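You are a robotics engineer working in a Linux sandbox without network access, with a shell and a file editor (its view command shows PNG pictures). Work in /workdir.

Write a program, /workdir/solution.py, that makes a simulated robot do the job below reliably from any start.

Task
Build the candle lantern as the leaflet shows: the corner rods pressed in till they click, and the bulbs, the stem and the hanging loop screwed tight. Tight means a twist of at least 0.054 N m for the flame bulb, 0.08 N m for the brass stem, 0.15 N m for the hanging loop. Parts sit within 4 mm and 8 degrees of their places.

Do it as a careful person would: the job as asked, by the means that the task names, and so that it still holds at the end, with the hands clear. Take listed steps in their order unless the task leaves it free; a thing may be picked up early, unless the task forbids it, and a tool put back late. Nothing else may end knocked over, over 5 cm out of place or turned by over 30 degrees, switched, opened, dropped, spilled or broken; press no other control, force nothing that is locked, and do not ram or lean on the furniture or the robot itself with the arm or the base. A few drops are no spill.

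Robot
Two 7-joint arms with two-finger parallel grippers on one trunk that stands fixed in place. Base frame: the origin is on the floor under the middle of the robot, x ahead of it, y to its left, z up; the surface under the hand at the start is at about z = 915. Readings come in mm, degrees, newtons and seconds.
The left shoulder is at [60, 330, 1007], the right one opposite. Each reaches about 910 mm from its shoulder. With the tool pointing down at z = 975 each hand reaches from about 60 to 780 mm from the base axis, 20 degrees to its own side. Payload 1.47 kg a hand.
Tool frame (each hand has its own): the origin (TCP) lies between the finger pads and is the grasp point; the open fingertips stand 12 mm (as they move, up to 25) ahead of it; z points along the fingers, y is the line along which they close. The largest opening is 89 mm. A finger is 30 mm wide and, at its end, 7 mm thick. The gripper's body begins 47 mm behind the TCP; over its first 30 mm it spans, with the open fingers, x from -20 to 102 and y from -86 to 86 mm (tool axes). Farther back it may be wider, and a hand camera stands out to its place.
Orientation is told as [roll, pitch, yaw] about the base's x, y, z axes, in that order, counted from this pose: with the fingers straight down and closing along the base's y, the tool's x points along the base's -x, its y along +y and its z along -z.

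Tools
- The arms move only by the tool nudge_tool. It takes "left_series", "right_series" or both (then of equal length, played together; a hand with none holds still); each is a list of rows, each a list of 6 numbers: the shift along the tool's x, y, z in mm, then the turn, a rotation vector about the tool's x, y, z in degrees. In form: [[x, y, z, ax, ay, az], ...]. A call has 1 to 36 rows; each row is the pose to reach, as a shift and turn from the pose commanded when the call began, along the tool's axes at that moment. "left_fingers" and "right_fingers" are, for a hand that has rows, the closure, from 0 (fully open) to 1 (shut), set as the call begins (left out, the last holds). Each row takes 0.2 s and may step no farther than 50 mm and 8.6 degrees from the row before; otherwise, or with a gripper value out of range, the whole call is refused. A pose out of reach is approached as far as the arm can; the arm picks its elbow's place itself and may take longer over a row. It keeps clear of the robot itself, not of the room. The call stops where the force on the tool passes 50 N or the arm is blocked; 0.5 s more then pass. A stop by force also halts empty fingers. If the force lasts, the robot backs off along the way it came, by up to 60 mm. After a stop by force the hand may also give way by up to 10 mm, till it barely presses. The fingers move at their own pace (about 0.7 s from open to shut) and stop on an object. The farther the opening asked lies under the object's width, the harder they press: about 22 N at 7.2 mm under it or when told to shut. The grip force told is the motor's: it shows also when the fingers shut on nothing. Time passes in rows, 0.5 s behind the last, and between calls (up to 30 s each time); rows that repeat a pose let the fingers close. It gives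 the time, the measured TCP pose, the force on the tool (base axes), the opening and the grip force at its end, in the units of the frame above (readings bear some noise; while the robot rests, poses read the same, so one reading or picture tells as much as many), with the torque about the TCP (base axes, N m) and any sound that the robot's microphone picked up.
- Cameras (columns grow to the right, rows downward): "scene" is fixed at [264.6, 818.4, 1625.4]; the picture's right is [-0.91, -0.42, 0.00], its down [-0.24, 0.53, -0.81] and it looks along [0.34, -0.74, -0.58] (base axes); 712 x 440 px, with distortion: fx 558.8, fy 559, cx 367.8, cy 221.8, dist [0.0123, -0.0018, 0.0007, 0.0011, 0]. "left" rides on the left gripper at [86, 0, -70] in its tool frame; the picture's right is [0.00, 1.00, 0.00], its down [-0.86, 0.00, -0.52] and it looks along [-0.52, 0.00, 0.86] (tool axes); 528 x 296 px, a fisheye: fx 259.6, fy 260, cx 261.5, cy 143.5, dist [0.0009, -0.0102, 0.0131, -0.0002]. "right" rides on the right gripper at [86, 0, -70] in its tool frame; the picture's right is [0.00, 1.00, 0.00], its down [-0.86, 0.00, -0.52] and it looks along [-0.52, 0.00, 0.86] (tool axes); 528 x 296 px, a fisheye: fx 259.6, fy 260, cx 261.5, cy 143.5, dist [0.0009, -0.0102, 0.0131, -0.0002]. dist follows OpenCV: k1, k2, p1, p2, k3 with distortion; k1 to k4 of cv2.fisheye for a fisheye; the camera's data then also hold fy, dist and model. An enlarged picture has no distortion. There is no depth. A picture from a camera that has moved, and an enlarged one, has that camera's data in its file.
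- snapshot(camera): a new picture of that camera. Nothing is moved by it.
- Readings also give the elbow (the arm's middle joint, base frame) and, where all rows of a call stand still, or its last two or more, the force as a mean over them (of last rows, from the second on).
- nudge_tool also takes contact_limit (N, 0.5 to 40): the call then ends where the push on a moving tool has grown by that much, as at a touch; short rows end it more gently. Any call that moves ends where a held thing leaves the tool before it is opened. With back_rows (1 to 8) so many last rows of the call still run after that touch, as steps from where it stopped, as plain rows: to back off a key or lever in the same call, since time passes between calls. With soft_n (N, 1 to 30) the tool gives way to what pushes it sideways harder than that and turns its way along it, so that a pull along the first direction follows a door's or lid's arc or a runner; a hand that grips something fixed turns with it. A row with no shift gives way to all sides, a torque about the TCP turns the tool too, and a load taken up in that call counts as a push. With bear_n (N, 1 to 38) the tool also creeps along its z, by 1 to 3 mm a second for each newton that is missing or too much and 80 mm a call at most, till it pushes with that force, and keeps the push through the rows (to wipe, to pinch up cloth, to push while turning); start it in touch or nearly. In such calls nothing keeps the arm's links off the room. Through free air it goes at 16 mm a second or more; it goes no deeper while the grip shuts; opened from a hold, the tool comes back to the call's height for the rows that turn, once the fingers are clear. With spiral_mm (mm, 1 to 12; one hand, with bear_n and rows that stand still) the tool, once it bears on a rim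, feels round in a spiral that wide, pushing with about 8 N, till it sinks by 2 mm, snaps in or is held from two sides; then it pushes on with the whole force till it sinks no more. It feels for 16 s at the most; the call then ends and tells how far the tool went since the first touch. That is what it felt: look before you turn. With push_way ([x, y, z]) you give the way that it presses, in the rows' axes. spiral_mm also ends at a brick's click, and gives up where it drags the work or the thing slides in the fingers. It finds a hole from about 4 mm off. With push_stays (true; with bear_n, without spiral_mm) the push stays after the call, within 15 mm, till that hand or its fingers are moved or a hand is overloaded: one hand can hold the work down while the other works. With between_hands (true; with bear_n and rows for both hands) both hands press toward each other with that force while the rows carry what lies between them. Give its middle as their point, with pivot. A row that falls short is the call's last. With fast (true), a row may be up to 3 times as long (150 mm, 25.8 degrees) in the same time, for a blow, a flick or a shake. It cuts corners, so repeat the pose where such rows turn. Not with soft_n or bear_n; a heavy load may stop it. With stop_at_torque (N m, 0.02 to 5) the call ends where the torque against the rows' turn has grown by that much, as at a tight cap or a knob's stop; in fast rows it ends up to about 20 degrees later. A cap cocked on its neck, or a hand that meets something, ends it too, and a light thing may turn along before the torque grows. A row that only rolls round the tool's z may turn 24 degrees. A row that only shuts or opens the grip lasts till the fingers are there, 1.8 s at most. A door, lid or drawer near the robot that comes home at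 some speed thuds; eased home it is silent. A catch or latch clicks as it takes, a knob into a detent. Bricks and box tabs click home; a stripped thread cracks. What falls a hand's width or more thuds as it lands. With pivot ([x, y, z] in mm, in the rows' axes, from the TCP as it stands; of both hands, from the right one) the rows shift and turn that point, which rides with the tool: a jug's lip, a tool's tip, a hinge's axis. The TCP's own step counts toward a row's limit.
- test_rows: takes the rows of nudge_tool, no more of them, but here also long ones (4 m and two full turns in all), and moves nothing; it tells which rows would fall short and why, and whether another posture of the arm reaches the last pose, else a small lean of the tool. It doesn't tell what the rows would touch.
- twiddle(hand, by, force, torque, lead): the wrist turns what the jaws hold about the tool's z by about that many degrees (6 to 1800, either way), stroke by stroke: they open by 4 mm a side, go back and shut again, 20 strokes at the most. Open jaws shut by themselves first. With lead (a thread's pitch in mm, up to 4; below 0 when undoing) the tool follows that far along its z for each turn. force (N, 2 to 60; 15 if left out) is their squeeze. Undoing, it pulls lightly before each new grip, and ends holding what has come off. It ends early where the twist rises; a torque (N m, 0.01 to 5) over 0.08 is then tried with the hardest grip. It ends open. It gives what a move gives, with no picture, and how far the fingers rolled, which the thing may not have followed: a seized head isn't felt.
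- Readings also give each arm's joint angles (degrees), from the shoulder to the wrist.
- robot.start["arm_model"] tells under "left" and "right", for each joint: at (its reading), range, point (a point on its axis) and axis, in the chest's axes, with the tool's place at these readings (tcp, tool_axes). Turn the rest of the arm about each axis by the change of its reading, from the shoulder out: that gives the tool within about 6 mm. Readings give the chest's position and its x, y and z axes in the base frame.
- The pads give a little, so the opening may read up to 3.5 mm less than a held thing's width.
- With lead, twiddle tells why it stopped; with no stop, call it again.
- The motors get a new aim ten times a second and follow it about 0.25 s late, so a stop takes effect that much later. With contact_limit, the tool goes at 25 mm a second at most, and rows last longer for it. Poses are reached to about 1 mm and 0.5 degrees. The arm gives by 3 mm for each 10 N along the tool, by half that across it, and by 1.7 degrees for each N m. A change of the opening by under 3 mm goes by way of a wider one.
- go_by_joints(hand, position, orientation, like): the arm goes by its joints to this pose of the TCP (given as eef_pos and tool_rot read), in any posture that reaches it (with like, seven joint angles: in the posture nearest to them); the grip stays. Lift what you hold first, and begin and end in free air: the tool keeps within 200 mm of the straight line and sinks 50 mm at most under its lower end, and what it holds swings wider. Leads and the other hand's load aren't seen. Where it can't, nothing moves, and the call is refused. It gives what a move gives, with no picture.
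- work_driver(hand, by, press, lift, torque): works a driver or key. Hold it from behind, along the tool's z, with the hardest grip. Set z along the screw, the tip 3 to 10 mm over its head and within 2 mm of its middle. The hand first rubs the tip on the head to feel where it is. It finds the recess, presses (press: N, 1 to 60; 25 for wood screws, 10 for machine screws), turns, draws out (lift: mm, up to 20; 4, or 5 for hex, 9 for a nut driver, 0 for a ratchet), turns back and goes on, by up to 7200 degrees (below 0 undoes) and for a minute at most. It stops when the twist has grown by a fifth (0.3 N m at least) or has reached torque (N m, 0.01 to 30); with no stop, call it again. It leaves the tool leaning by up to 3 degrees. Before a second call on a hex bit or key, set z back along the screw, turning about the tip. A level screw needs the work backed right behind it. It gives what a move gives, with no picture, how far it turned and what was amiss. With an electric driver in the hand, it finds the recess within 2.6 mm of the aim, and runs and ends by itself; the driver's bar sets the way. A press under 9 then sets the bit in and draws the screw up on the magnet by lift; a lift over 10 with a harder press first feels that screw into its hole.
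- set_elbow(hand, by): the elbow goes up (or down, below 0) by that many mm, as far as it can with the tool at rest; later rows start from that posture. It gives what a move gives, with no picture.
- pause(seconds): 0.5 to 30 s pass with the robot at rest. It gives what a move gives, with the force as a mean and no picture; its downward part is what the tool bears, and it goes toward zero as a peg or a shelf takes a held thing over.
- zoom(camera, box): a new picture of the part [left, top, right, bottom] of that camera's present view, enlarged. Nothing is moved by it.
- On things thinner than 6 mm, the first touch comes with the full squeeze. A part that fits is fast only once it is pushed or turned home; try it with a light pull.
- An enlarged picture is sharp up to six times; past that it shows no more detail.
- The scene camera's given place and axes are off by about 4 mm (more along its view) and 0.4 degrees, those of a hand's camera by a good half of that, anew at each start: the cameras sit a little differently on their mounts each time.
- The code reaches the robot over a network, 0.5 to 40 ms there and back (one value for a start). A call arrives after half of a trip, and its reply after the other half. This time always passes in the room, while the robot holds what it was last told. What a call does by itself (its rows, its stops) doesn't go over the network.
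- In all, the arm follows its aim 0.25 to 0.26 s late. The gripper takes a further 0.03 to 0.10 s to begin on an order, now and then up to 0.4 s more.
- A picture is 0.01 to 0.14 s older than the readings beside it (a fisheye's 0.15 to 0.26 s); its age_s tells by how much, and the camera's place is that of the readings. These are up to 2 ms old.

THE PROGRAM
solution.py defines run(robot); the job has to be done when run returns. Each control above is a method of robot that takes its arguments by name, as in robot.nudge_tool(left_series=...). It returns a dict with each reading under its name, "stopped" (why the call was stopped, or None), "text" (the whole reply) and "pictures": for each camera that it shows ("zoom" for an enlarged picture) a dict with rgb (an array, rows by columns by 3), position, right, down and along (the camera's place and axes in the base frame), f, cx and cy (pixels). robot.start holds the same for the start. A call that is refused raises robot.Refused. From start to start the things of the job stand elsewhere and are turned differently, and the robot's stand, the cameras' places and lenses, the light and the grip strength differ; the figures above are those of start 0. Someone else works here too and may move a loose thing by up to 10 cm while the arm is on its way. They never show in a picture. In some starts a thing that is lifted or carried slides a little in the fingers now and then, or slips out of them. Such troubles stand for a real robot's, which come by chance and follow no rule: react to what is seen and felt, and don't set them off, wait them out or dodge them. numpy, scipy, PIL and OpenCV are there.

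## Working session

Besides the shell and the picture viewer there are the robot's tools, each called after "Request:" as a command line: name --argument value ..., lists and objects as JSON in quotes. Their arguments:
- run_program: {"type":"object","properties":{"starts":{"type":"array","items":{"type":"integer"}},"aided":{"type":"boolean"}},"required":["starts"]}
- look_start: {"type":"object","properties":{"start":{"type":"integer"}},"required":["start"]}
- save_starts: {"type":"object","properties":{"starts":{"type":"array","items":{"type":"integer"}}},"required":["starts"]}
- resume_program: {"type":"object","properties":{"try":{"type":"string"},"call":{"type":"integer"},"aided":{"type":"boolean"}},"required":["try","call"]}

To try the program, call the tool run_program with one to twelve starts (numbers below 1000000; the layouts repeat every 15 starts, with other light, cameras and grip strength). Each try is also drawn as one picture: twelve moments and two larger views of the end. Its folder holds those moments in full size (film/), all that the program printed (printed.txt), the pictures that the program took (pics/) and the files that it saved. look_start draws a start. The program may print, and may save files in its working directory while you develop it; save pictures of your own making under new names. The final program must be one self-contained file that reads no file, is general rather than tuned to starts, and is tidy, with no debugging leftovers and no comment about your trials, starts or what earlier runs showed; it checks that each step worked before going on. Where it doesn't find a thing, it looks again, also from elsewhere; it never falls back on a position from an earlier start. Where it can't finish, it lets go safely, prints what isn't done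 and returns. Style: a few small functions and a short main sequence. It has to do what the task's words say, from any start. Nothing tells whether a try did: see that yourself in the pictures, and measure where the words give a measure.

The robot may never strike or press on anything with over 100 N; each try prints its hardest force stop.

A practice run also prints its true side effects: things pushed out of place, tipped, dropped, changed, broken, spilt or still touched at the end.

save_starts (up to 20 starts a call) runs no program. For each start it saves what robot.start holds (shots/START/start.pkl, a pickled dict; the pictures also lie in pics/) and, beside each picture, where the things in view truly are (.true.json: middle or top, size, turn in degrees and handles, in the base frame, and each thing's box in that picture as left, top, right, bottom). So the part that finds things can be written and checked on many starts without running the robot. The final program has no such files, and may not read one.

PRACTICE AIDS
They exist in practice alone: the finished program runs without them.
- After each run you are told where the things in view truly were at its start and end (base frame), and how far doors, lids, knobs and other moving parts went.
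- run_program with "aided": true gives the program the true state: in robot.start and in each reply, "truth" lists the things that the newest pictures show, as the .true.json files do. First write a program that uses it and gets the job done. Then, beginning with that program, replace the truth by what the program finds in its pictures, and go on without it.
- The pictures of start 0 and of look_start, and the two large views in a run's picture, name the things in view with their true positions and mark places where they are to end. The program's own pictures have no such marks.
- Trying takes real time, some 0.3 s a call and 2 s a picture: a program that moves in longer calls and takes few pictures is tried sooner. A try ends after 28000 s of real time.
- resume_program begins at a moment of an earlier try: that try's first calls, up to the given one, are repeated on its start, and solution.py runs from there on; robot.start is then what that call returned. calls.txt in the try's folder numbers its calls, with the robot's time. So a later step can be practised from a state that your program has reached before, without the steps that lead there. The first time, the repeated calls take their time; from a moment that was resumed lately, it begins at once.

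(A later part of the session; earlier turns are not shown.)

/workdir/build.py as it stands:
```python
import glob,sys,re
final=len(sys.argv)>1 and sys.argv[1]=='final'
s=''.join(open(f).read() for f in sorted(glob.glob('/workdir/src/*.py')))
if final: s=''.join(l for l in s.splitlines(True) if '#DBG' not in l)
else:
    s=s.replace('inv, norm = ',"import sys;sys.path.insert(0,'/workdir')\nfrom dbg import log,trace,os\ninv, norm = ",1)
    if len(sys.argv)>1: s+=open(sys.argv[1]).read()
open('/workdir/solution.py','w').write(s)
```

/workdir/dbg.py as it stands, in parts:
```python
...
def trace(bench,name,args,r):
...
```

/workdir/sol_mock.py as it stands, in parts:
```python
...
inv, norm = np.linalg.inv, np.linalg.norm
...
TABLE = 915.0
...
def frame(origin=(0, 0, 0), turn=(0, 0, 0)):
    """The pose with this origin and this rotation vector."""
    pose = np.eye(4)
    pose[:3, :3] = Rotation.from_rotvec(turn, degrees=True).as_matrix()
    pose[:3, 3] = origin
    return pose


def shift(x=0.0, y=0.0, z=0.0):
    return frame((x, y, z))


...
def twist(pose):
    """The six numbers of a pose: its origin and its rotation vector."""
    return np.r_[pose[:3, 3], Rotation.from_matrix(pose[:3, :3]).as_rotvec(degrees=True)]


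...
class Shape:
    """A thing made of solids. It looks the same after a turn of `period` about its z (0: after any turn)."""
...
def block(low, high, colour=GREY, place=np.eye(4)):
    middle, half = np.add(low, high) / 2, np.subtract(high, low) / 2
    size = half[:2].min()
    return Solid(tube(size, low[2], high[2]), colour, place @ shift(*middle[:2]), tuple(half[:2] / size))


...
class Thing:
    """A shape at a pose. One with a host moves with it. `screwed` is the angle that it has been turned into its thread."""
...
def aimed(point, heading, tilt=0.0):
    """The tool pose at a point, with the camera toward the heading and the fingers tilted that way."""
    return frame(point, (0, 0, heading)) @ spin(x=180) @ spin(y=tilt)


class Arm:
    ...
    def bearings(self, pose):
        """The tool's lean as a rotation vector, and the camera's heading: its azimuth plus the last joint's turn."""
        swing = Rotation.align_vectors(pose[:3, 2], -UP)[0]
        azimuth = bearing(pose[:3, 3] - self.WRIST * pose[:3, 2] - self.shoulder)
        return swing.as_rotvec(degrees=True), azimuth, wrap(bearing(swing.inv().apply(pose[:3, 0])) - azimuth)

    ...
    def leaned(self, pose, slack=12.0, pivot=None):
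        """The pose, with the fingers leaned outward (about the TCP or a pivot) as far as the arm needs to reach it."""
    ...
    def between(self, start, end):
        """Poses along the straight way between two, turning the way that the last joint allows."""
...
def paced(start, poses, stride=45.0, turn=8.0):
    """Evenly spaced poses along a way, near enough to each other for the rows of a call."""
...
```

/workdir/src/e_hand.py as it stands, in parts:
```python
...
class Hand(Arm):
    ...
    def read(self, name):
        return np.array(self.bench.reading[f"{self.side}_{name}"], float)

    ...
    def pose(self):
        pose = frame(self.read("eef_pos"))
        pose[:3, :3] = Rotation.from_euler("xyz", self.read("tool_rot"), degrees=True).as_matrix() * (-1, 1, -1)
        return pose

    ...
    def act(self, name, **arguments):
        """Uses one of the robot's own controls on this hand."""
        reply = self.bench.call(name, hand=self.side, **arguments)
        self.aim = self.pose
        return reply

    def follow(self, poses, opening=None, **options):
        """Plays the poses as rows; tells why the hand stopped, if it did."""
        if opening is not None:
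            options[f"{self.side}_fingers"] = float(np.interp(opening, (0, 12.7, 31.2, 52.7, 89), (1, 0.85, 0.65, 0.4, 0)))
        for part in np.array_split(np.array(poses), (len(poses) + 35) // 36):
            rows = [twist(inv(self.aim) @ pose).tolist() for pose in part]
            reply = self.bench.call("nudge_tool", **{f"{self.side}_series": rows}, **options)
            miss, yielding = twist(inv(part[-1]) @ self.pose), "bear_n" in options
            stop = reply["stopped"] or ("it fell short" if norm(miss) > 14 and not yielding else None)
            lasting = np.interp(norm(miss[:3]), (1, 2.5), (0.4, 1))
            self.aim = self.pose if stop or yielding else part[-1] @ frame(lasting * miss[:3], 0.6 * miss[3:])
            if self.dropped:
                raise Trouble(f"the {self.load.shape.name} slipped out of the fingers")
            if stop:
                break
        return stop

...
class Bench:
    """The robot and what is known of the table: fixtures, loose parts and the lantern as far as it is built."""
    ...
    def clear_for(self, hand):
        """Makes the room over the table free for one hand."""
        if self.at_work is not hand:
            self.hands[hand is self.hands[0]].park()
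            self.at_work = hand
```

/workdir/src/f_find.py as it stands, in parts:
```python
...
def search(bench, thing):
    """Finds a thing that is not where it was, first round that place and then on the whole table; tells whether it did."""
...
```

```bash
cd /workdir; f(){ awk -v a=$2 -v b=$3 '$1>=a&&$1<=b' runs/032_start$1/trace.txt | grep -v zoom | sed -E 's/\{[^}]*\}//; s/F=.*J=/J=/; s/nudge_tool//' | cut -c1-190; echo; }; f 124 424 470; f 121 328 348; awk '$1>=394&&$1<=401' runs/032_start126/trace.txt | sed -E 's/J=\[[^]]*\]//' | cut -c1-330; awk '$1>=327&&$1<=366' runs/032_start121/log.txt | grep -v "^[0-9]* [0-9]*s    ! nudge_tool hardest" | cut -c1-200
```

```text
424 810.7  left rows=3  p=[542.0, 388.6, 1083.1] r=[-0.1, 0.0, 133.6] J=[-11.4, 1.3, 4.6, 96.3, -0.2, 82.2, -53.2] 
425 822.0  left rows=21  p=[529.9, 406.0, 996.6] r=[0.0, -12.8, -83.9] J=[-14.0, 1.5, -1.0, 110.7, 13.5, 70.4, 76.2] 
427 823.4  left rows=1  p=[529.8, 407.5, 970.7] r=[0.1, -12.8, -79.3] J=[-13.9, 1.7, -1.1, 114.9, 14.2, 65.0, 79.5] 
428 824.1  left rows=1  p=[530.7, 408.3, 970.6] r=[-0.3, -13.5, -78.7] J=[-14.1, 2.1, -1.3, 114.4, 14.8, 65.5, 79.5] 
429 824.9  left rows=1  p=[529.6, 408.4, 970.4] r=[0.1, -12.8, -78.8] J=[-13.9, 1.6, -1.2, 115.0, 14.2, 64.8, 79.9] 
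430 827.9  left rows=12  p=[530.3, 409.4, 941.2] r=[0.0, -12.8, -79.3] J=[-13.8, 3.5, -1.2, 117.6, 14.8, 60.6, 78.2] stopped in row 12 (left hand): touch
431 828.6  left rows=1  p=[530.1, 407.8, 943.2] r=[0.2, -13.3, -78.8] J=[-13.9, 3.1, -1.2, 117.9, 15.4, 60.6, 78.4] 
432 829.8  left rows=2  p=[530.1, 407.8, 943.2] r=[0.2, -13.3, -78.8] J=[-13.9, 3.1, -1.2, 117.9, 15.4, 60.6, 78.4] 
433 831.1  left rows=4  p=[529.5, 407.5, 988.8] r=[0.2, -13.3, -78.8] J=[-13.9, 0.8, -1.5, 113.1, 14.4, 67.6, 80.2] 
434 836.5  left rows=23  p=[504.4, 123.1, 1203.5] r=[30.5, 89.6, -172.4] J=[54.6, -23.9, -18.2, 152.8, 21.9, -43.7, -23.4] 
437 843.8  left rows=24  p=[529.3, 410.0, 988.5] r=[0.5, -13.3, -78.7] J=[-19.3, 0.6, 3.7, 113.4, 14.4, 67.2, 80.0] 
438 844.7  left rows=2  p=[529.1, 409.5, 957.9] r=[0.4, -13.3, -78.2] J=[-19.0, 2.0, 3.7, 116.9, 14.9, 62.4, 79.4] 
439 846.5  left rows=6  p=[529.8, 409.9, 943.0] r=[0.4, -13.3, -78.2] J=[-18.9, 3.0, 3.7, 118.2, 15.1, 60.2, 78.9] stopped in row 6 (left hand): touch
440 847.7  left rows=2  p=[529.8, 409.9, 942.9] r=[0.4, -13.3, -78.7] J=[-18.9, 3.1, 3.7, 118.0, 15.1, 60.4, 78.4] 
441 848.8  left rows=3  p=[529.9, 410.2, 993.0] r=[0.4, -13.2, -78.7] J=[-18.9, 0.6, 3.3, 112.7, 14.2, 68.0, 80.2] 
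442 850.0  left rows=3  p=[529.6, 410.0, 1042.5] r=[0.4, -13.2, -78.7] J=[-18.9, -0.5, 3.0, 105.9, 13.7, 75.8, 81.9] 
443 852.2  left rows=8  p=[533.2, 224.4, 1180.4] r=[0.2, 0.1, -94.6] J=[-3.1, 6.4, 17.5, 74.1, -2.0, 99.6, 99.4] 
445 856.1  left rows=16  p=[589.6, 84.5, 1193.9] r=[0.0, 7.9, 155.1] J=[8.3, 27.1, 30.5, 47.1, -15.1, 100.7, 6.3] 
446 856.9 set_elbow left rows=0  p=[589.6, 84.5, 1193.5] r=[0.0, 7.9, 155.1] J=[8.3, 27.1, 30.5, 47.2, -15.1, 100.7, 6.3] left hand out of reach, approached as far as the arm can: row 1
447 857.9  left rows=2  p=[589.6, 84.5, 1193.6] r=[0.0, 7.9, 155.1] J=[8.3, 27.1, 30.5, 47.2, -15.1, 100.7, 6.3] 
449 861.8  left rows=16  p=[443.6, 37.0, 1180.0] r=[0.0, 0.0, 45.0] J=[-7.0, 8.6, 50.7, 74.5, -6.7, 100.0, -92.8] 
450 862.6 set_elbow left rows=0  p=[443.7, 37.0, 1179.9] r=[0.0, 0.0, 45.1] J=[-7.0, 8.6, 50.7, 74.5, -6.7, 100.0, -92.8] left hand out of reach, approached as far as the arm can: row 1
451 863.5  left rows=2  p=[443.6, 37.0, 1180.0] r=[0.0, 0.0, 45.1] J=[-7.0, 8.6, 50.7, 74.5, -6.7, 100.0, -92.8] 
453 878.5  left rows=33  p=[530.8, 408.8, 995.1] r=[0.0, -13.3, -78.9] J=[-41.1, 1.0, 25.8, 111.8, 13.7, 68.8, 80.7] 
454 879.3 set_elbow left rows=0  p=[530.7, 408.8, 995.1] r=[0.0, -13.3, -78.9] J=[-41.1, 1.0, 25.8, 111.8, 13.7, 68.8, 80.6] left hand out of reach, approached as far as the arm can: row 1
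455 880.3  left rows=2  p=[530.8, 408.8, 995.1] r=[0.0, -13.3, -78.9] J=[-41.1, 1.0, 25.8, 111.8, 13.7, 68.8, 80.6] 
457 881.6  left rows=1  p=[530.1, 409.9, 970.7] r=[0.1, -12.9, -82.6] J=[-40.7, 2.7, 25.8, 113.9, 12.7, 65.8, 77.1] 
458 884.7  left rows=12  p=[530.0, 410.2, 941.3] r=[0.0, -12.9, -82.6] J=[-40.1, 4.4, 25.5, 117.0, 12.4, 61.2, 76.6] stopped in row 12 (left hand): touch
459 885.5  left rows=1  p=[530.0, 410.5, 943.3] r=[0.1, -12.9, -82.6] J=[-40.1, 4.2, 25.5, 116.9, 12.5, 61.5, 76.6] 
460 886.6  left rows=2  p=[530.0, 410.5, 943.3] r=[0.1, -12.9, -82.6] J=[-40.1, 4.2, 25.5, 116.9, 12.5, 61.5, 76.6] 
461 888.0  left rows=4  p=[530.0, 410.3, 988.7] r=[0.1, -12.9, -82.5] J=[-40.0, 1.8, 24.8, 111.8, 12.9, 68.7, 77.4] 
462 893.3  left rows=23  p=[500.3, 122.2, 1205.2] r=[78.1, 89.7, -129.1] J=[-20.6, -45.1, 40.0, 140.6, 142.7, 25.8, -117.2] 
463 894.6 set_elbow left rows=0  p=[500.3, 122.0, 1205.0] r=[96.0, 89.7, -111.6] J=[8.4, -33.8, 16.1, 136.6, 159.1, 15.8, -150.7] left hand out of reach, approached as far as the arm can: ro
464 895.6  left rows=2  p=[500.1, 121.9, 1205.2] r=[106.9, 89.8, -100.7] J=[8.4, -33.8, 16.1, 136.7, 159.1, 15.9, -150.6] 
467 902.9  left rows=24  p=[529.1, 412.9, 988.4] r=[-0.3, -12.2, -81.6] J=[131.7, -47.8, -112.3, 69.8, 148.3, -84.2, -70.5] 
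468 904.3 set_elbow left rows=0  p=[529.6, 413.6, 989.0] r=[-0.2, -12.2, -81.6] J=[145.6, -37.1, -146.6, 67.7, 172.7, -80.0, -87.1] left hand out of reach, approached as far as the arm can: 
469 905.2  left rows=2  p=[529.5, 413.5, 988.8] r=[-0.2, -12.2, -81.6] J=[145.5, -37.1, -146.5, 67.7, 172.7, -80.0, -87.1] 
470 906.2  left rows=2  p=[529.6, 412.7, 959.2] r=[-0.3, -12.3, -81.6] J=[142.0, -38.7, -141.2, 72.3, 168.8, -75.7, -84.8] 

328 652.7  left rows=4  p=[391.5, 150.2, 1215.3] r=[-4.3, 4.9, 101.5] J=[-5.9, -21.0, 23.8, 95.7, 10.6, 97.3, -59.4] 
329 656.0  left rows=13  p=[393.4, 134.9, 1217.6] r=[0.3, -0.2, -177.2] J=[-20.4, -14.9, 39.6, 86.1, 10.1, 105.3, 23.8] 
330 656.9 set_elbow left rows=0  p=[393.4, 134.9, 1217.6] r=[0.3, -0.2, -177.2] J=[-20.4, -14.9, 39.6, 86.1, 10.1, 105.3, 23.8] left hand out of reach, approached as far as the arm can: row 
331 657.8  left rows=2  p=[393.4, 134.9, 1217.6] r=[0.3, -0.2, -177.2] J=[-20.4, -14.9, 39.6, 86.1, 10.1, 105.3, 23.8] 
334 661.4  left rows=1  p=[393.6, 136.8, 1199.0] r=[0.3, -0.6, -176.7] J=[-20.1, -16.7, 38.5, 90.8, 11.1, 102.6, 22.9] 
335 662.1  left rows=1  p=[393.6, 136.8, 1198.8] r=[0.3, -0.7, -176.7] J=[-20.1, -16.7, 38.6, 90.8, 11.1, 102.7, 22.9] 
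336 662.8  left rows=1  p=[395.0, 136.3, 1198.9] r=[0.8, -0.6, -177.2] J=[-20.0, -16.6, 38.3, 90.8, 11.4, 102.4, 22.4] 
337 663.6  left rows=1  p=[394.0, 136.1, 1199.9] r=[0.3, -0.7, -177.2] J=[-20.0, -16.4, 38.7, 90.4, 10.9, 102.8, 22.7] 
338 666.4  left rows=10  p=[394.4, 135.4, 1158.4] r=[0.3, -0.7, -177.2] J=[-18.8, -19.8, 37.6, 100.2, 12.5, 96.2, 21.1] stopped in row 10 (left hand): touch
339 667.5  left rows=2  p=[394.4, 135.4, 1158.5] r=[0.3, -0.7, -176.7] J=[-18.9, -19.8, 37.6, 100.1, 12.5, 96.2, 21.6] 
340 668.7  left rows=3  p=[394.2, 135.6, 1207.3] r=[0.3, -0.6, -176.7] J=[-19.2, -15.3, 38.5, 88.4, 10.3, 103.9, 24.0] 
342 676.3  left rows=13  p=[505.0, -173.0, 1021.4] r=[0.0, 5.9, 137.0] J=[26.4, 45.3, 45.7, 53.6, -32.4, 85.4, 18.5] the left forearm leant on something, up to 42 N | hardest press of base, 
343 677.6 set_elbow left rows=0  p=[504.8, -173.4, 1021.6] r=[0.1, 6.0, 136.9] J=[41.9, 39.1, 12.7, 54.8, -8.9, 80.9, 9.3] left hand out of reach, approached as far as the arm can: row 1 | h
344 678.6  left rows=2  p=[504.9, -173.2, 1021.4] r=[0.1, 5.9, 136.9] J=[41.8, 39.1, 12.8, 54.8, -8.9, 80.9, 9.3] hardest press of base, trunk or arm so far: 35 N
345 679.9  left rows=3  p=[504.1, -173.1, 1071.5] r=[0.4, 7.9, 137.0] J=[42.8, 40.0, 12.7, 45.6, -9.0, 87.2, 8.9] hardest press of base, trunk or arm so far: 35 N
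346 686.0  left rows=9  p=[508.6, -185.2, 976.3] r=[0.0, 6.0, 91.5] J=[36.9, 44.2, 20.6, 55.0, -10.8, 78.0, -35.3] hardest press of base, trunk or arm so far: 35 N
347 686.8 set_elbow left rows=0  p=[508.5, -185.2, 976.1] r=[0.0, 6.0, 91.5] J=[36.9, 44.2, 20.6, 55.1, -10.8, 78.0, -35.3] left hand out of reach, approached as far as the arm can: row 1 | 
348 687.8  left rows=2  p=[508.5, -185.2, 976.1] r=[0.0, 6.0, 91.5] J=[36.9, 44.2, 20.6, 55.1, -10.8, 78.0, -35.3] hardest press of base, trunk or arm so far: 35 N

394 822.2 zoom left rows=0 {'camera': 'left', 'box': [102, 0, 417, 273]} p=[469.6, 16.0, 1214.4] r=[-0.2, -49.8, 51.6] F=[-0.5, -0.2, -0.2] M=[0.0, -0.01, 0.0] o=33.5 g=22.6  
395 824.6 nudge_tool left rows=1 {} p=[464.4, 19.5, 1201.7] r=[1.5, -49.7, 50.8] F=[-0.3, -0.1, -0.3] M=[-0.01, 0.02, -0.01] o=33.5 g=22.5  
396 826.1 nudge_tool left rows=6 {'contact_limit': 3} p=[463.6, 20.3, 1192.6] r=[1.5, -49.7, 50.7] F=[0.1, -0.1, 0.9] M=[-0.03, 0.0, -0.06] o=33.5 g=22.0  stopped in row 5 (left hand): touch
397 827.1 nudge_tool left rows=2 {} p=[463.9, 20.0, 1198.1] r=[1.5, -49.7, 50.7] F=[-0.6, 0.0, -0.3] M=[0.01, 0.02, 0.02] o=33.5 g=22.2  
398 827.8 nudge_tool left rows=1 {} p=[470.8, 16.0, 1195.5] r=[1.5, -49.7, 50.3] F=[0.5, -0.9, -1.4] M=[-0.05, -0.04, 0.02] o=33.5 g=22.8  
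399 828.5 nudge_tool left rows=1 {} p=[470.0, 15.6, 1195.3] r=[1.8, -49.2, 50.0] F=[-1.0, -0.5, -1.0] M=[0.0, 0.02, 0.02] o=33.5 g=22.6  
400 829.6 nudge_tool left rows=3 {'contact_limit': 5.0} p=[469.7, 15.4, 1192.9] r=[1.7, -49.7, 50.3] F=[-0.3, -0.2, -0.5] M=[-0.02, -0.01, 0.01] o=21.8 g=0.1  stopped in row 3 (left hand): touch
401 830.8 nudge_tool left rows=2 {'left_fingers': 0.5069767441860465} p=[469.6, 15.5, 1192.9] r=[1.7, -49.7, 50.3] F=[0.5, 0.6, -0.2] M=[0.01, 0.03, -0.01] o=44.2 g=0.1  heard: thud
327 651s took top frame left 0 o 28.2 g 25 [-2.32 -0.27 77.5]
333 658s load top frame [0.36 0.07 0.22 -0.09 0.62 -0.06] 0.69 <391.1,134.7,225.3 y3.0 l0.5>
333 658s host base <391.0,135.8,0.0 y3.2 l0.0> 0.76 [-0.32 0.46 0.04] local [0.19 -0.24] 0.83
338 666s  down [0.2 -0.41 0.36] [-0.2 0.1 -0.9]
341 669s check top frame [-0.77 -0.5 0.87 0.3 -0.05 -0.09] 0.76
341 669s room rosette 27.3 340.8
341 669s plan rosette 27.3 left 75 6 <506.2,-183.5,0.0 y-118.6 l0.0>
342 676s    ! nudge_tool the left forearm leant on something, up to 42 N | hardest press of base, trunk or arm so far: 35 N | stopped in row 12 (left hand): the arm was blocked (forearm on something o
344 679s TROUBLE the left hand was stopped on its way: stopped in row 12 (left hand): the arm was blocked (forearm on something outside); the commanded pose is now the measured one
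345 680s room rosette 27.3 340.8
345 680s plan rosette 27.2 left 30 6 <506.2,-183.5,0.0 y-118.6 l0.0>
349 688s locate rosette <506.5,-184.0,0.0 y-118.1 l0.0> 0.86 [0.3 -0.47]
353 693s  at grasp -1.8 [0.8 -0.6 1.8]
356 695s took rosette left 6 o 34.6 g 22.3 [-3.3 -0.89 26.8]
360 700s  slid? 0.87 0.92 [-0.18 0.03 0.7 -0.01 0.41 -0.01]
360 700s load rosette [-0.64 -0.01 1.28 -0.25 1.76 -0.01] 0.92 <393.1,135.8,268.1 y-56.5 l1.6>
360 700s host base <391.1,134.9,0.0 y3.1 l0.0> 0.63 [-0.1 -0.71 -0.16] local [-0.1 -0.24] 0.71
364 706s  down [-0.1 0.16 0.88] [0.7 0.5 0.4]
```

```bash
cd /workdir; cat > t.py <<'E'
import glob,re,ast,numpy as np
for f in sorted(glob.glob('runs/0[23]*/trace.txt')):
    J=[];ev=[]
    for l in open(f):
        m=re.search(r'J=(\[.*?\])',l)
        if m: J.append(ast.literal_eval(m[1]))
        if 'leant' in l: ev.append(l.split()[0]+':'+re.search(r'the \w+ (\w+) leant on .*? (\d+) N',l).expand(r'\1 \2'))
    J=np.array(J)
    if len(J) and f[5:8]>='024' and (J[:,5].min()<15 or abs(J[:,4]).max()>90 or ev or abs(J[:,2]).max()>70): print(f[5:-10],'J2',J[:,1].min(),J[:,1].max(),'|J3|',abs(J[:,2]).max(),'|J5|',abs(J[:,4]).max(),'J6',J[:,5].min(),'end',J[-1,[2,4,5]],ev[:4])
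E
python3 t.py
```

```text
024_start55 J2 -46.8 50.6 |J3| 57.9 |J5| 32.5 J6 19.1 end [-10.7  -5.3 115. ] ['183:forearm 8', '184:forearm 8', '185:forearm 9', '186:forearm 8']
024_start60 J2 -48.7 44.4 |J3| 55.9 |J5| 73.0 J6 -31.5 end [-12.6  -6.2 114.8] []
025_start63 J2 -115.9 45.1 |J3| 53.8 |J5| 68.5 J6 -23.8 end [ 20.9 -10.7 100.8] []
026_start70 J2 -53.7 48.4 |J3| 51.7 |J5| 35.4 J6 29.0 end [ -9.2  -4.5 114.3] ['171:forearm 9', '172:forearm 9', '173:forearm 9']
026_start81 J2 -41.3 47.5 |J3| 42.6 |J5| 41.3 J6 -23.3 end [ -4.7  -2.4 114.4] []
027_start105 J2 -43.5 47.4 |J3| 60.4 |J5| 71.1 J6 -38.9 end [-15.1  -7.9 115.4] []
027_start111 J2 -39.5 47.3 |J3| 29.4 |J5| 27.0 J6 -18.5 end [ -6.1  -3.  114.2] []
028_start123 J2 -60.4 43.8 |J3| 45.3 |J5| 100.4 J6 12.8 end [-16.3  -8.6 115. ] []
028_start126 J2 -70.5 49.5 |J3| 163.5 |J5| 54.2 J6 32.6 end [154.7 -14.7 117. ] []
029_start51 J2 -41.4 49.1 |J3| 44.4 |J5| 27.1 J6 -22.8 end [ -5.3  -2.9 114.4] []
030_start54 J2 -51.2 46.2 |J3| 76.1 |J5| 41.3 J6 -16.4 end [-12.3  -6.4 114.5] []
030_start55 J2 -50.4 57.3 |J3| 175.9 |J5| 38.8 J6 36.4 end [157.9 -12.2 116.6] []
030_start59 J2 -39.3 47.3 |J3| 65.8 |J5| 39.6 J6 -19.4 end [ -1.1  -0.4 114.5] []
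031_start135 J2 -40.0 44.1 |J3| 39.1 |J5| 122.7 J6 -8.6 end [ -6.1  -2.7 114.1] []
032_start120 J2 -115.4 50.0 |J3| 163.4 |J5| 65.1 J6 -34.1 end [ -4.6  -2.1 114.5] []
032_start121 J2 -39.0 45.3 |J3| 45.7 |J5| 47.5 J6 58.4 end [-15.6  -7.9 115.3] ['342:forearm 42']
032_start124 J2 -50.3 47.8 |J3| 155.2 |J5| 175.8 J6 -95.5 end [-148.8  174.8  -94.5] ['404:wrist 34', '405:wrist 5', '406:wrist 5', '407:wrist 6']
032_start125 J2 -57.3 45.9 |J3| 173.0 |J5| 176.6 J6 -94.9 end [ 82.5 176.5 -94.3] []
032_start126 J2 -39.3 59.5 |J3| 35.9 |J5| 96.9 J6 -23.4 end [ -5.8  -2.7 114.5] []
032_start127 J2 -39.0 42.0 |J3| 43.7 |J5| 113.4 J6 4.4 end [ -4.6  -2.2 114.7] []
```

```bash
cd /workdir; cat > exp/joints.py <<'E'


def run(robot):
    bench=Bench(robot);h=bench.hands[0];bench.fixtures=[Thing(Shape('x',[block((250,-500,0),(900,600,60))]),shift(z=TABLE))];bench.clear_for(h)
    def show(t): print(t,h.read('joint angles').round().astype(int).tolist(),h.pose[:3,3].round(1),h.read('elbow').round(),round(bench.reading['time'],1))
    def reset(goal=None):
        p=h.pose if goal is None else goal;_,az,w=h.bearings(p)
        rot=Rotation.from_matrix(p[:3,:3]*(-1,1,-1)).as_euler('xyz',degrees=True)
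        try:
            r=h.act('go_by_joints',position=p[:3,3].tolist(),orientation=rot.tolist(),like=[-az,0,0,100,0,90,w])
            print('   ',[l for l in r['text'].split('\n') if not l.startswith(('left_','right_','chest','time'))],twist(inv(p)@h.pose).round(1))
        except Trouble as e: print('    refused',e)
        show('    ->')
    def go(p): 
        s=h.follow(paced(h.aim,[h.leaned(q) for q in h.between(h.aim,p)])+[h.leaned(p)]*2);show(f'go {s}')
    go(aimed((393,135,1217),-80));go(aimed((393,135,1217),60));reset()
    go(aimed((505,-173,1250),-43));reset()
    go(aimed((530,400,1150),-100));go(aimed((440,40,1180),-135));reset()
    go(aimed((530,400,1150),100));reset()
    go(aimed((330,230,1100),100));go(aimed((330,230,1100),-120));reset()
    go(aimed((690,50,1200),100));reset()
    def P(p,r):
        q=frame(p);q[:3,:3]=Rotation.from_euler('xyz',r,degrees=True).as_matrix()*(-1,1,-1);return q
    for k in range(3):
        go(P((530,410,1060),(0,-13,-82)));go(P((500,122,1205),(78,89.7,-129)));go(aimed((500,122,1205),-20-10*k,80));go(aimed((500,122,1205),-90,70));go(P((530,410,1060),(0,-13,-82)))
        if h.read('joint angles')[5]<0:
            reset()
            if h.read('joint angles')[5]<0: reset(aimed(h.shoulder+(230,150,250),30))
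            if h.read('joint angles')[5]<0: reset(aimed(h.shoulder+(450,150,300),30,40))
            if h.read('joint angles')[5]<0: break
        else:
            go(aimed((480,200,1205),-17,88));go(aimed((480,200,1205),70,60));go(aimed((530,400,1100),70));
            if h.read('joint angles')[5]<0:
                reset()
                if h.read('joint angles')[5]<0: reset(aimed(h.shoulder+(230,150,250),30))
                if h.read('joint angles')[5]<0: reset(aimed(h.shoulder+(450,150,300),30,40))
                if h.read('joint angles')[5]<0: break
E
python3 build.py exp/joints.py; python3 -c "import solution"
```

```text
(no output)
```

Request:
run_program --starts '[123]' --aided true

```text
start 123: the program ran to its end; ended at 137 s after 40 calls; force stops 0; side effects: none; picture: runs/033_start123/film.png
truly, at the start (base frame, mm): lantern base middle [654.0, -26.0, 951.0], turned 67.0 degrees; brass spacer middle [506.0, 0.0, 926.0], turned 11.0 degrees; candle arm cross middle [664.0, 307.0, 945.0], turned -131.0 degrees; candle sleeve middle [698.0, -260.0, 937.0], turned -114.0 degrees; candle sleeve middle [403.0, -69.0, 937.0], turned -74.0 degrees; candle sleeve middle [520.0, -183.0, 937.0], turned 13.0 degrees; candle sleeve middle [331.0, -244.0, 937.0], turned -7.0 degrees; arched top frame middle [455.0, 290.0, 945.0], turned -99.0 degrees; brass rosette middle [518.0, -83.0, 919.0], turned 173.0 degrees; flame bulb middle [336.0, -364.0, 926.0], turned -79.0 degrees; corner rod middle [592.0, -205.0, 1004.0], turned 180.0 degrees; flame bulb middle [513.0, -264.0, 944.0], turned 168.0 degrees; corner rod middle [592.0, -255.0, 1004.0], turned 180.0 degrees; flame bulb middle [501.0, -369.0, 944.0], turned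 -60.0 degrees; corner rod middle [592.0, -305.0, 1004.0], turned 180.0 degrees; flame bulb middle [368.0, -162.0, 944.0], turned -81.0 degrees
truly, at the end (base frame, mm): lantern base middle [654.0, -26.0, 951.0], turned 67.0 degrees; brass spacer middle [506.0, 0.0, 926.0], turned 11.0 degrees; candle arm cross middle [664.0, 307.0, 945.0], turned -131.0 degrees; candle sleeve middle [698.0, -260.0, 937.0], turned -114.0 degrees; candle sleeve middle [403.0, -69.0, 937.0], turned -74.0 degrees; candle sleeve middle [520.0, -183.0, 937.0], turned 13.0 degrees; candle sleeve middle [331.0, -244.0, 937.0], turned -7.0 degrees; arched top frame middle [455.0, 290.0, 945.0], turned -99.0 degrees; brass rosette middle [518.0, -83.0, 919.0], turned 173.0 degrees; flame bulb middle [336.0, -364.0, 926.0], turned -79.0 degrees; corner rod middle [592.0, -205.0, 1004.0], turned 180.0 degrees; flame bulb middle [513.0, -264.0, 944.0], turned 168.0 degrees; corner rod middle [592.0, -255.0, 1004.0], turned 180.0 degrees; flame bulb middle [501.0, -369.0, 944.0], turned -60.0 degrees; corner rod middle [592.0, -305.0, 1004.0], turned 180.0 degrees; flame bulb middle [368.0, -162.0, 944.0], turned -81.0 degrees
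29.4 1099.7] [  27.  508. 1245.] 43.8
    [] [ 0.4 -0.3  0.  -0.  -0.2  0.1]
    -> [21, -36, 0, 127, 0, 89, -99] [ 329.8  228.9 1099.7] [ -61.  376. 1273.] 45.5
go None [23, 29, 2, 50, -1, 74, 124] [ 690.8   51.3 1199.8] [ 231.  256. 1240.] 52.2
    [] [ 0.  -0.1  0.   0.  -0.  -0. ]
    -> [23, 29, 2, 50, -1, 74, 124] [ 690.7   51.3 1199.7] [ 231.  256. 1240.] 53.0
go None [-4, 0, -12, 102, 13, 80, 79] [ 529.9  410.9 1060.4] [ 112.  344. 1299.] 55.9
go None [63, -28, -27, 154, 16, -42, -24] [ 500.1  120.6 1205. ] [  38.  423. 1288.] 60.8
go None [41, -27, 1, 146, 53, -28, -44] [ 500.2  122.4 1204.8] [  -5.  386. 1292.] 62.2
go None [36, -9, -35, 110, 65, 84, -101] [ 499.6  121.9 1205.3] [  75.  358. 1302.] 65.1
go None [19, 0, -35, 102, 13, 80, 80] [ 530.   410.3 1060.4] [ 112.  346. 1301.] 71.0
go None [4, -37, 6, 162, -15, -34, 16] [ 480.3  200.9 1204.5] [ -73.  334. 1272.] 75.7
go None [-63, -46, 73, 97, -14, 85, 79] [ 479.3  200.  1205.6] [  13.  128. 1218.] 79.3
go None [-65, 0, 56, 95, 0, 85, 61] [ 530.3  399.8 1101.5] [ 111.  339. 1297.] 81.8
go None [-67, 1, 51, 102, 13, 80, 80] [ 530.4  411.7 1060.5] [ 109.  347. 1297.] 83.5
go None [-39, -62, 51, 144, 137, 39, -95] [ 499.3  121.5 1203.5] [-106.  149. 1177.] 88.4
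go None [-36, -56, 46, 141, 116, 39, -85] [ 500.2  121.7 1204.9] [ -98.  168. 1201.] 89.7
go None [-36, -8, 30, 110, 73, 92, -104] [ 499.8  121.6 1205.2] [  77.  308. 1303.] 92.5
go None [-40, 0, 25, 102, 13, 80, 80] [ 530.2  409.  1058.9] [ 112.  344. 1299.] 98.4
go None [-23, -55, 37, 147, 133, 21, -106] [ 480.1  199.6 1204.4] [-126.  220. 1209.] 103.1
go None [-81, -79, 56, 97, 22, 87, 50] [ 480.5  200.7 1205.3] [  56.   44. 1087.] 107.0
go None [-112, -35, 77, 93, 34, 95, 35] [ 529.8  399.7 1101.4] [ 168.  204. 1254.] 109.5
go None [-120, -36, 79, 98, 46, 97, 56] [ 529.9  410.5 1060.2] [ 188.  215. 1250.] 111.3
go None [-55, -84, 55, 148, 137, 56, -75] [ 499.6  121.4 1204. ] [ -70.   71. 1073.] 116.2
go None [-60, -72, 46, 144, 122, 76, -80] [ 499.9  121.9 1204.9] [ -42.   81. 1133.] 117.7
go None [-86, -26, 65, 109, 88, 112, -107] [ 499.7  122.2 1204.3] [  99.  218. 1279.] 120.0
go None [-128, -56, 69, 96, 62, 113, 46] [ 530.1  410.6 1060.2] [ 241.  180. 1185.] 126.0
go None [-52, -83, 48, 153, 127, 51, -74] [ 479.6  201.1 1205.4] [ -84.   79. 1077.] 131.2
go None [-88, -89, 48, 96, 33, 92, 42] [ 479.9  199.5 1204.8] [  91.   37. 1044.] 134.7
go None [-117, -47, 71, 92, 45, 102, 28] [ 529.3  398.7 1099.8] [ 195.  173. 1220.] 137.2
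```

```bash
cd /workdir; head -24 runs/033_start123/printed.txt
```

```text
go None [24, -11, 6, 86, 1, 104, -51] [ 393.   134.8 1217. ] [  57.  328. 1303.] 9.9
go None [10, -11, 16, 87, 3, 104, 87] [ 393.1  134.9 1217. ] [  50.  316. 1307.] 14.4
    [] [0.1 0.2 0.2 0.  0.1 0. ]
    -> [27, -11, 3, 87, 0, 104, 90] [ 393.3  134.9 1216.8] [  57.  329. 1303.] 15.5
go None [37, 25, 19, 51, -10, 74, 9] [ 504.7 -173.1 1250.2] [ 180.  218. 1256.] 19.2
    [] [ 0.1  0.4  0.2  0.  -0.  -0. ]
    -> [45, 24, 6, 51, -3, 73, 6] [ 504.6 -173.5 1250.1] [ 175.  208. 1254.] 20.2
go None [9, 2, -18, 85, 0, 93, -109] [ 529.6  401.6 1149.7] [ 120.  336. 1297.] 23.7
go None [31, 5, 7, 75, 0, 100, -97] [ 439.4   39.4 1181.2] [ 123.  284. 1294.] 26.4
    [] [-0.2  0.1 -0.   0.   0.  -0.1]
    -> [31, 5, 7, 75, 0, 100, -97] [ 439.5   39.6 1181.2] [ 123.  284. 1294.] 27.3
go None [3, 2, -12, 84, 0, 94, 91] [ 530.6  399.7 1150.6] [ 122.  338. 1297.] 34.2
    [] [-0.1 -0.1  0.1  0.1  0.   0.1]
    -> [3, 2, -12, 84, 0, 94, 91] [ 530.5  399.6 1150.5] [ 122.  338. 1297.] 35.1
go None [11, -36, 6, 127, 4, 89, 116] [ 331.2  230.4 1099.3] [ -74.  348. 1274.] 37.2
go None [71, -46, -30, 126, -21, 95, -73] [ 329.7  229.4 1099.7] [  27.  508. 1245.] 43.8
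    [] [ 0.4 -0.3  0.  -0.  -0.2  0.1]
    -> [21, -36, 0, 127, 0, 89, -99] [ 329.8  228.9 1099.7] [ -61.  376. 1273.] 45.5
go None [23, 29, 2, 50, -1, 74, 124] [ 690.8   51.3 1199.8] [ 231.  256. 1240.] 52.2
    [] [ 0.  -0.1  0.   0.  -0.  -0. ]
    -> [23, 29, 2, 50, -1, 74, 124] [ 690.7   51.3 1199.7] [ 231.  256. 1240.] 53.0
go None [-4, 0, -12, 102, 13, 80, 79] [ 529.9  410.9 1060.4] [ 112.  344. 1299.] 55.9
go None [63, -28, -27, 154, 16, -42, -24] [ 500.1  120.6 1205. ] [  38.  423. 1288.] 60.8
go None [41, -27, 1, 146, 53, -28, -44] [ 500.2  122.4 1204.8] [  -5.  386. 1292.] 62.2
```

```bash
cd /workdir; ls; wc -l src/*.py; cat build.py
```

```text
__pycache__
bt.py
build.py
bulbs.pkl
bulbs.py
cA.npy
cB.npy
calA.npy
calB.npy
dbg.py
dev.py
exp
fin.py
fin2.py
fin3.py
fk.py
fp.py
fs.py
gs.py
js.py
lay.py
layouts.pkl
loads.py
loads2.py
local.py
local2.py
lt.py
lv.py
lv2.py
m1.txt
m2.py
m2.txt
m3.py
m3.txt
meas.py
ml.pkl
ml.py
mock.py
mock2.py
mock3.py
mont.py
off.py
p66.py
pb.py
pics
pk.py
runs
shots
sol_mock.py
solution.py
src
src_020
src_024
src_026
src_028
src_029
src_030
src_031
src_old
start0
sv.py
t.py
tb.py
truth.py
tune.py
v
x1.py
xb.py
xl.py
zst.py
   63 src/a_head.py
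  159 src/b_shapes.py
  226 src/c_vision.py
  191 src/d_room.py
  177 src/e_hand.py
  208 src/f_find.py
  296 src/h_pick.py
  393 src/i_steps.py
 1713 total
import glob,sys,re
final=len(sys.argv)>1 and sys.argv[1]=='final'
s=''.join(open(f).read() for f in sorted(glob.glob('/workdir/src/*.py')))
if final: s=''.join(l for l in s.splitlines(True) if '#DBG' not in l)
else:
    s=s.replace('inv, norm = ',"import sys;sys.path.insert(0,'/workdir')\nfrom dbg import log,trace,os\ninv, norm = ",1)
    if len(sys.argv)>1: s+=open(sys.argv[1]).read()
open('/workdir/solution.py','w').write(s)
```

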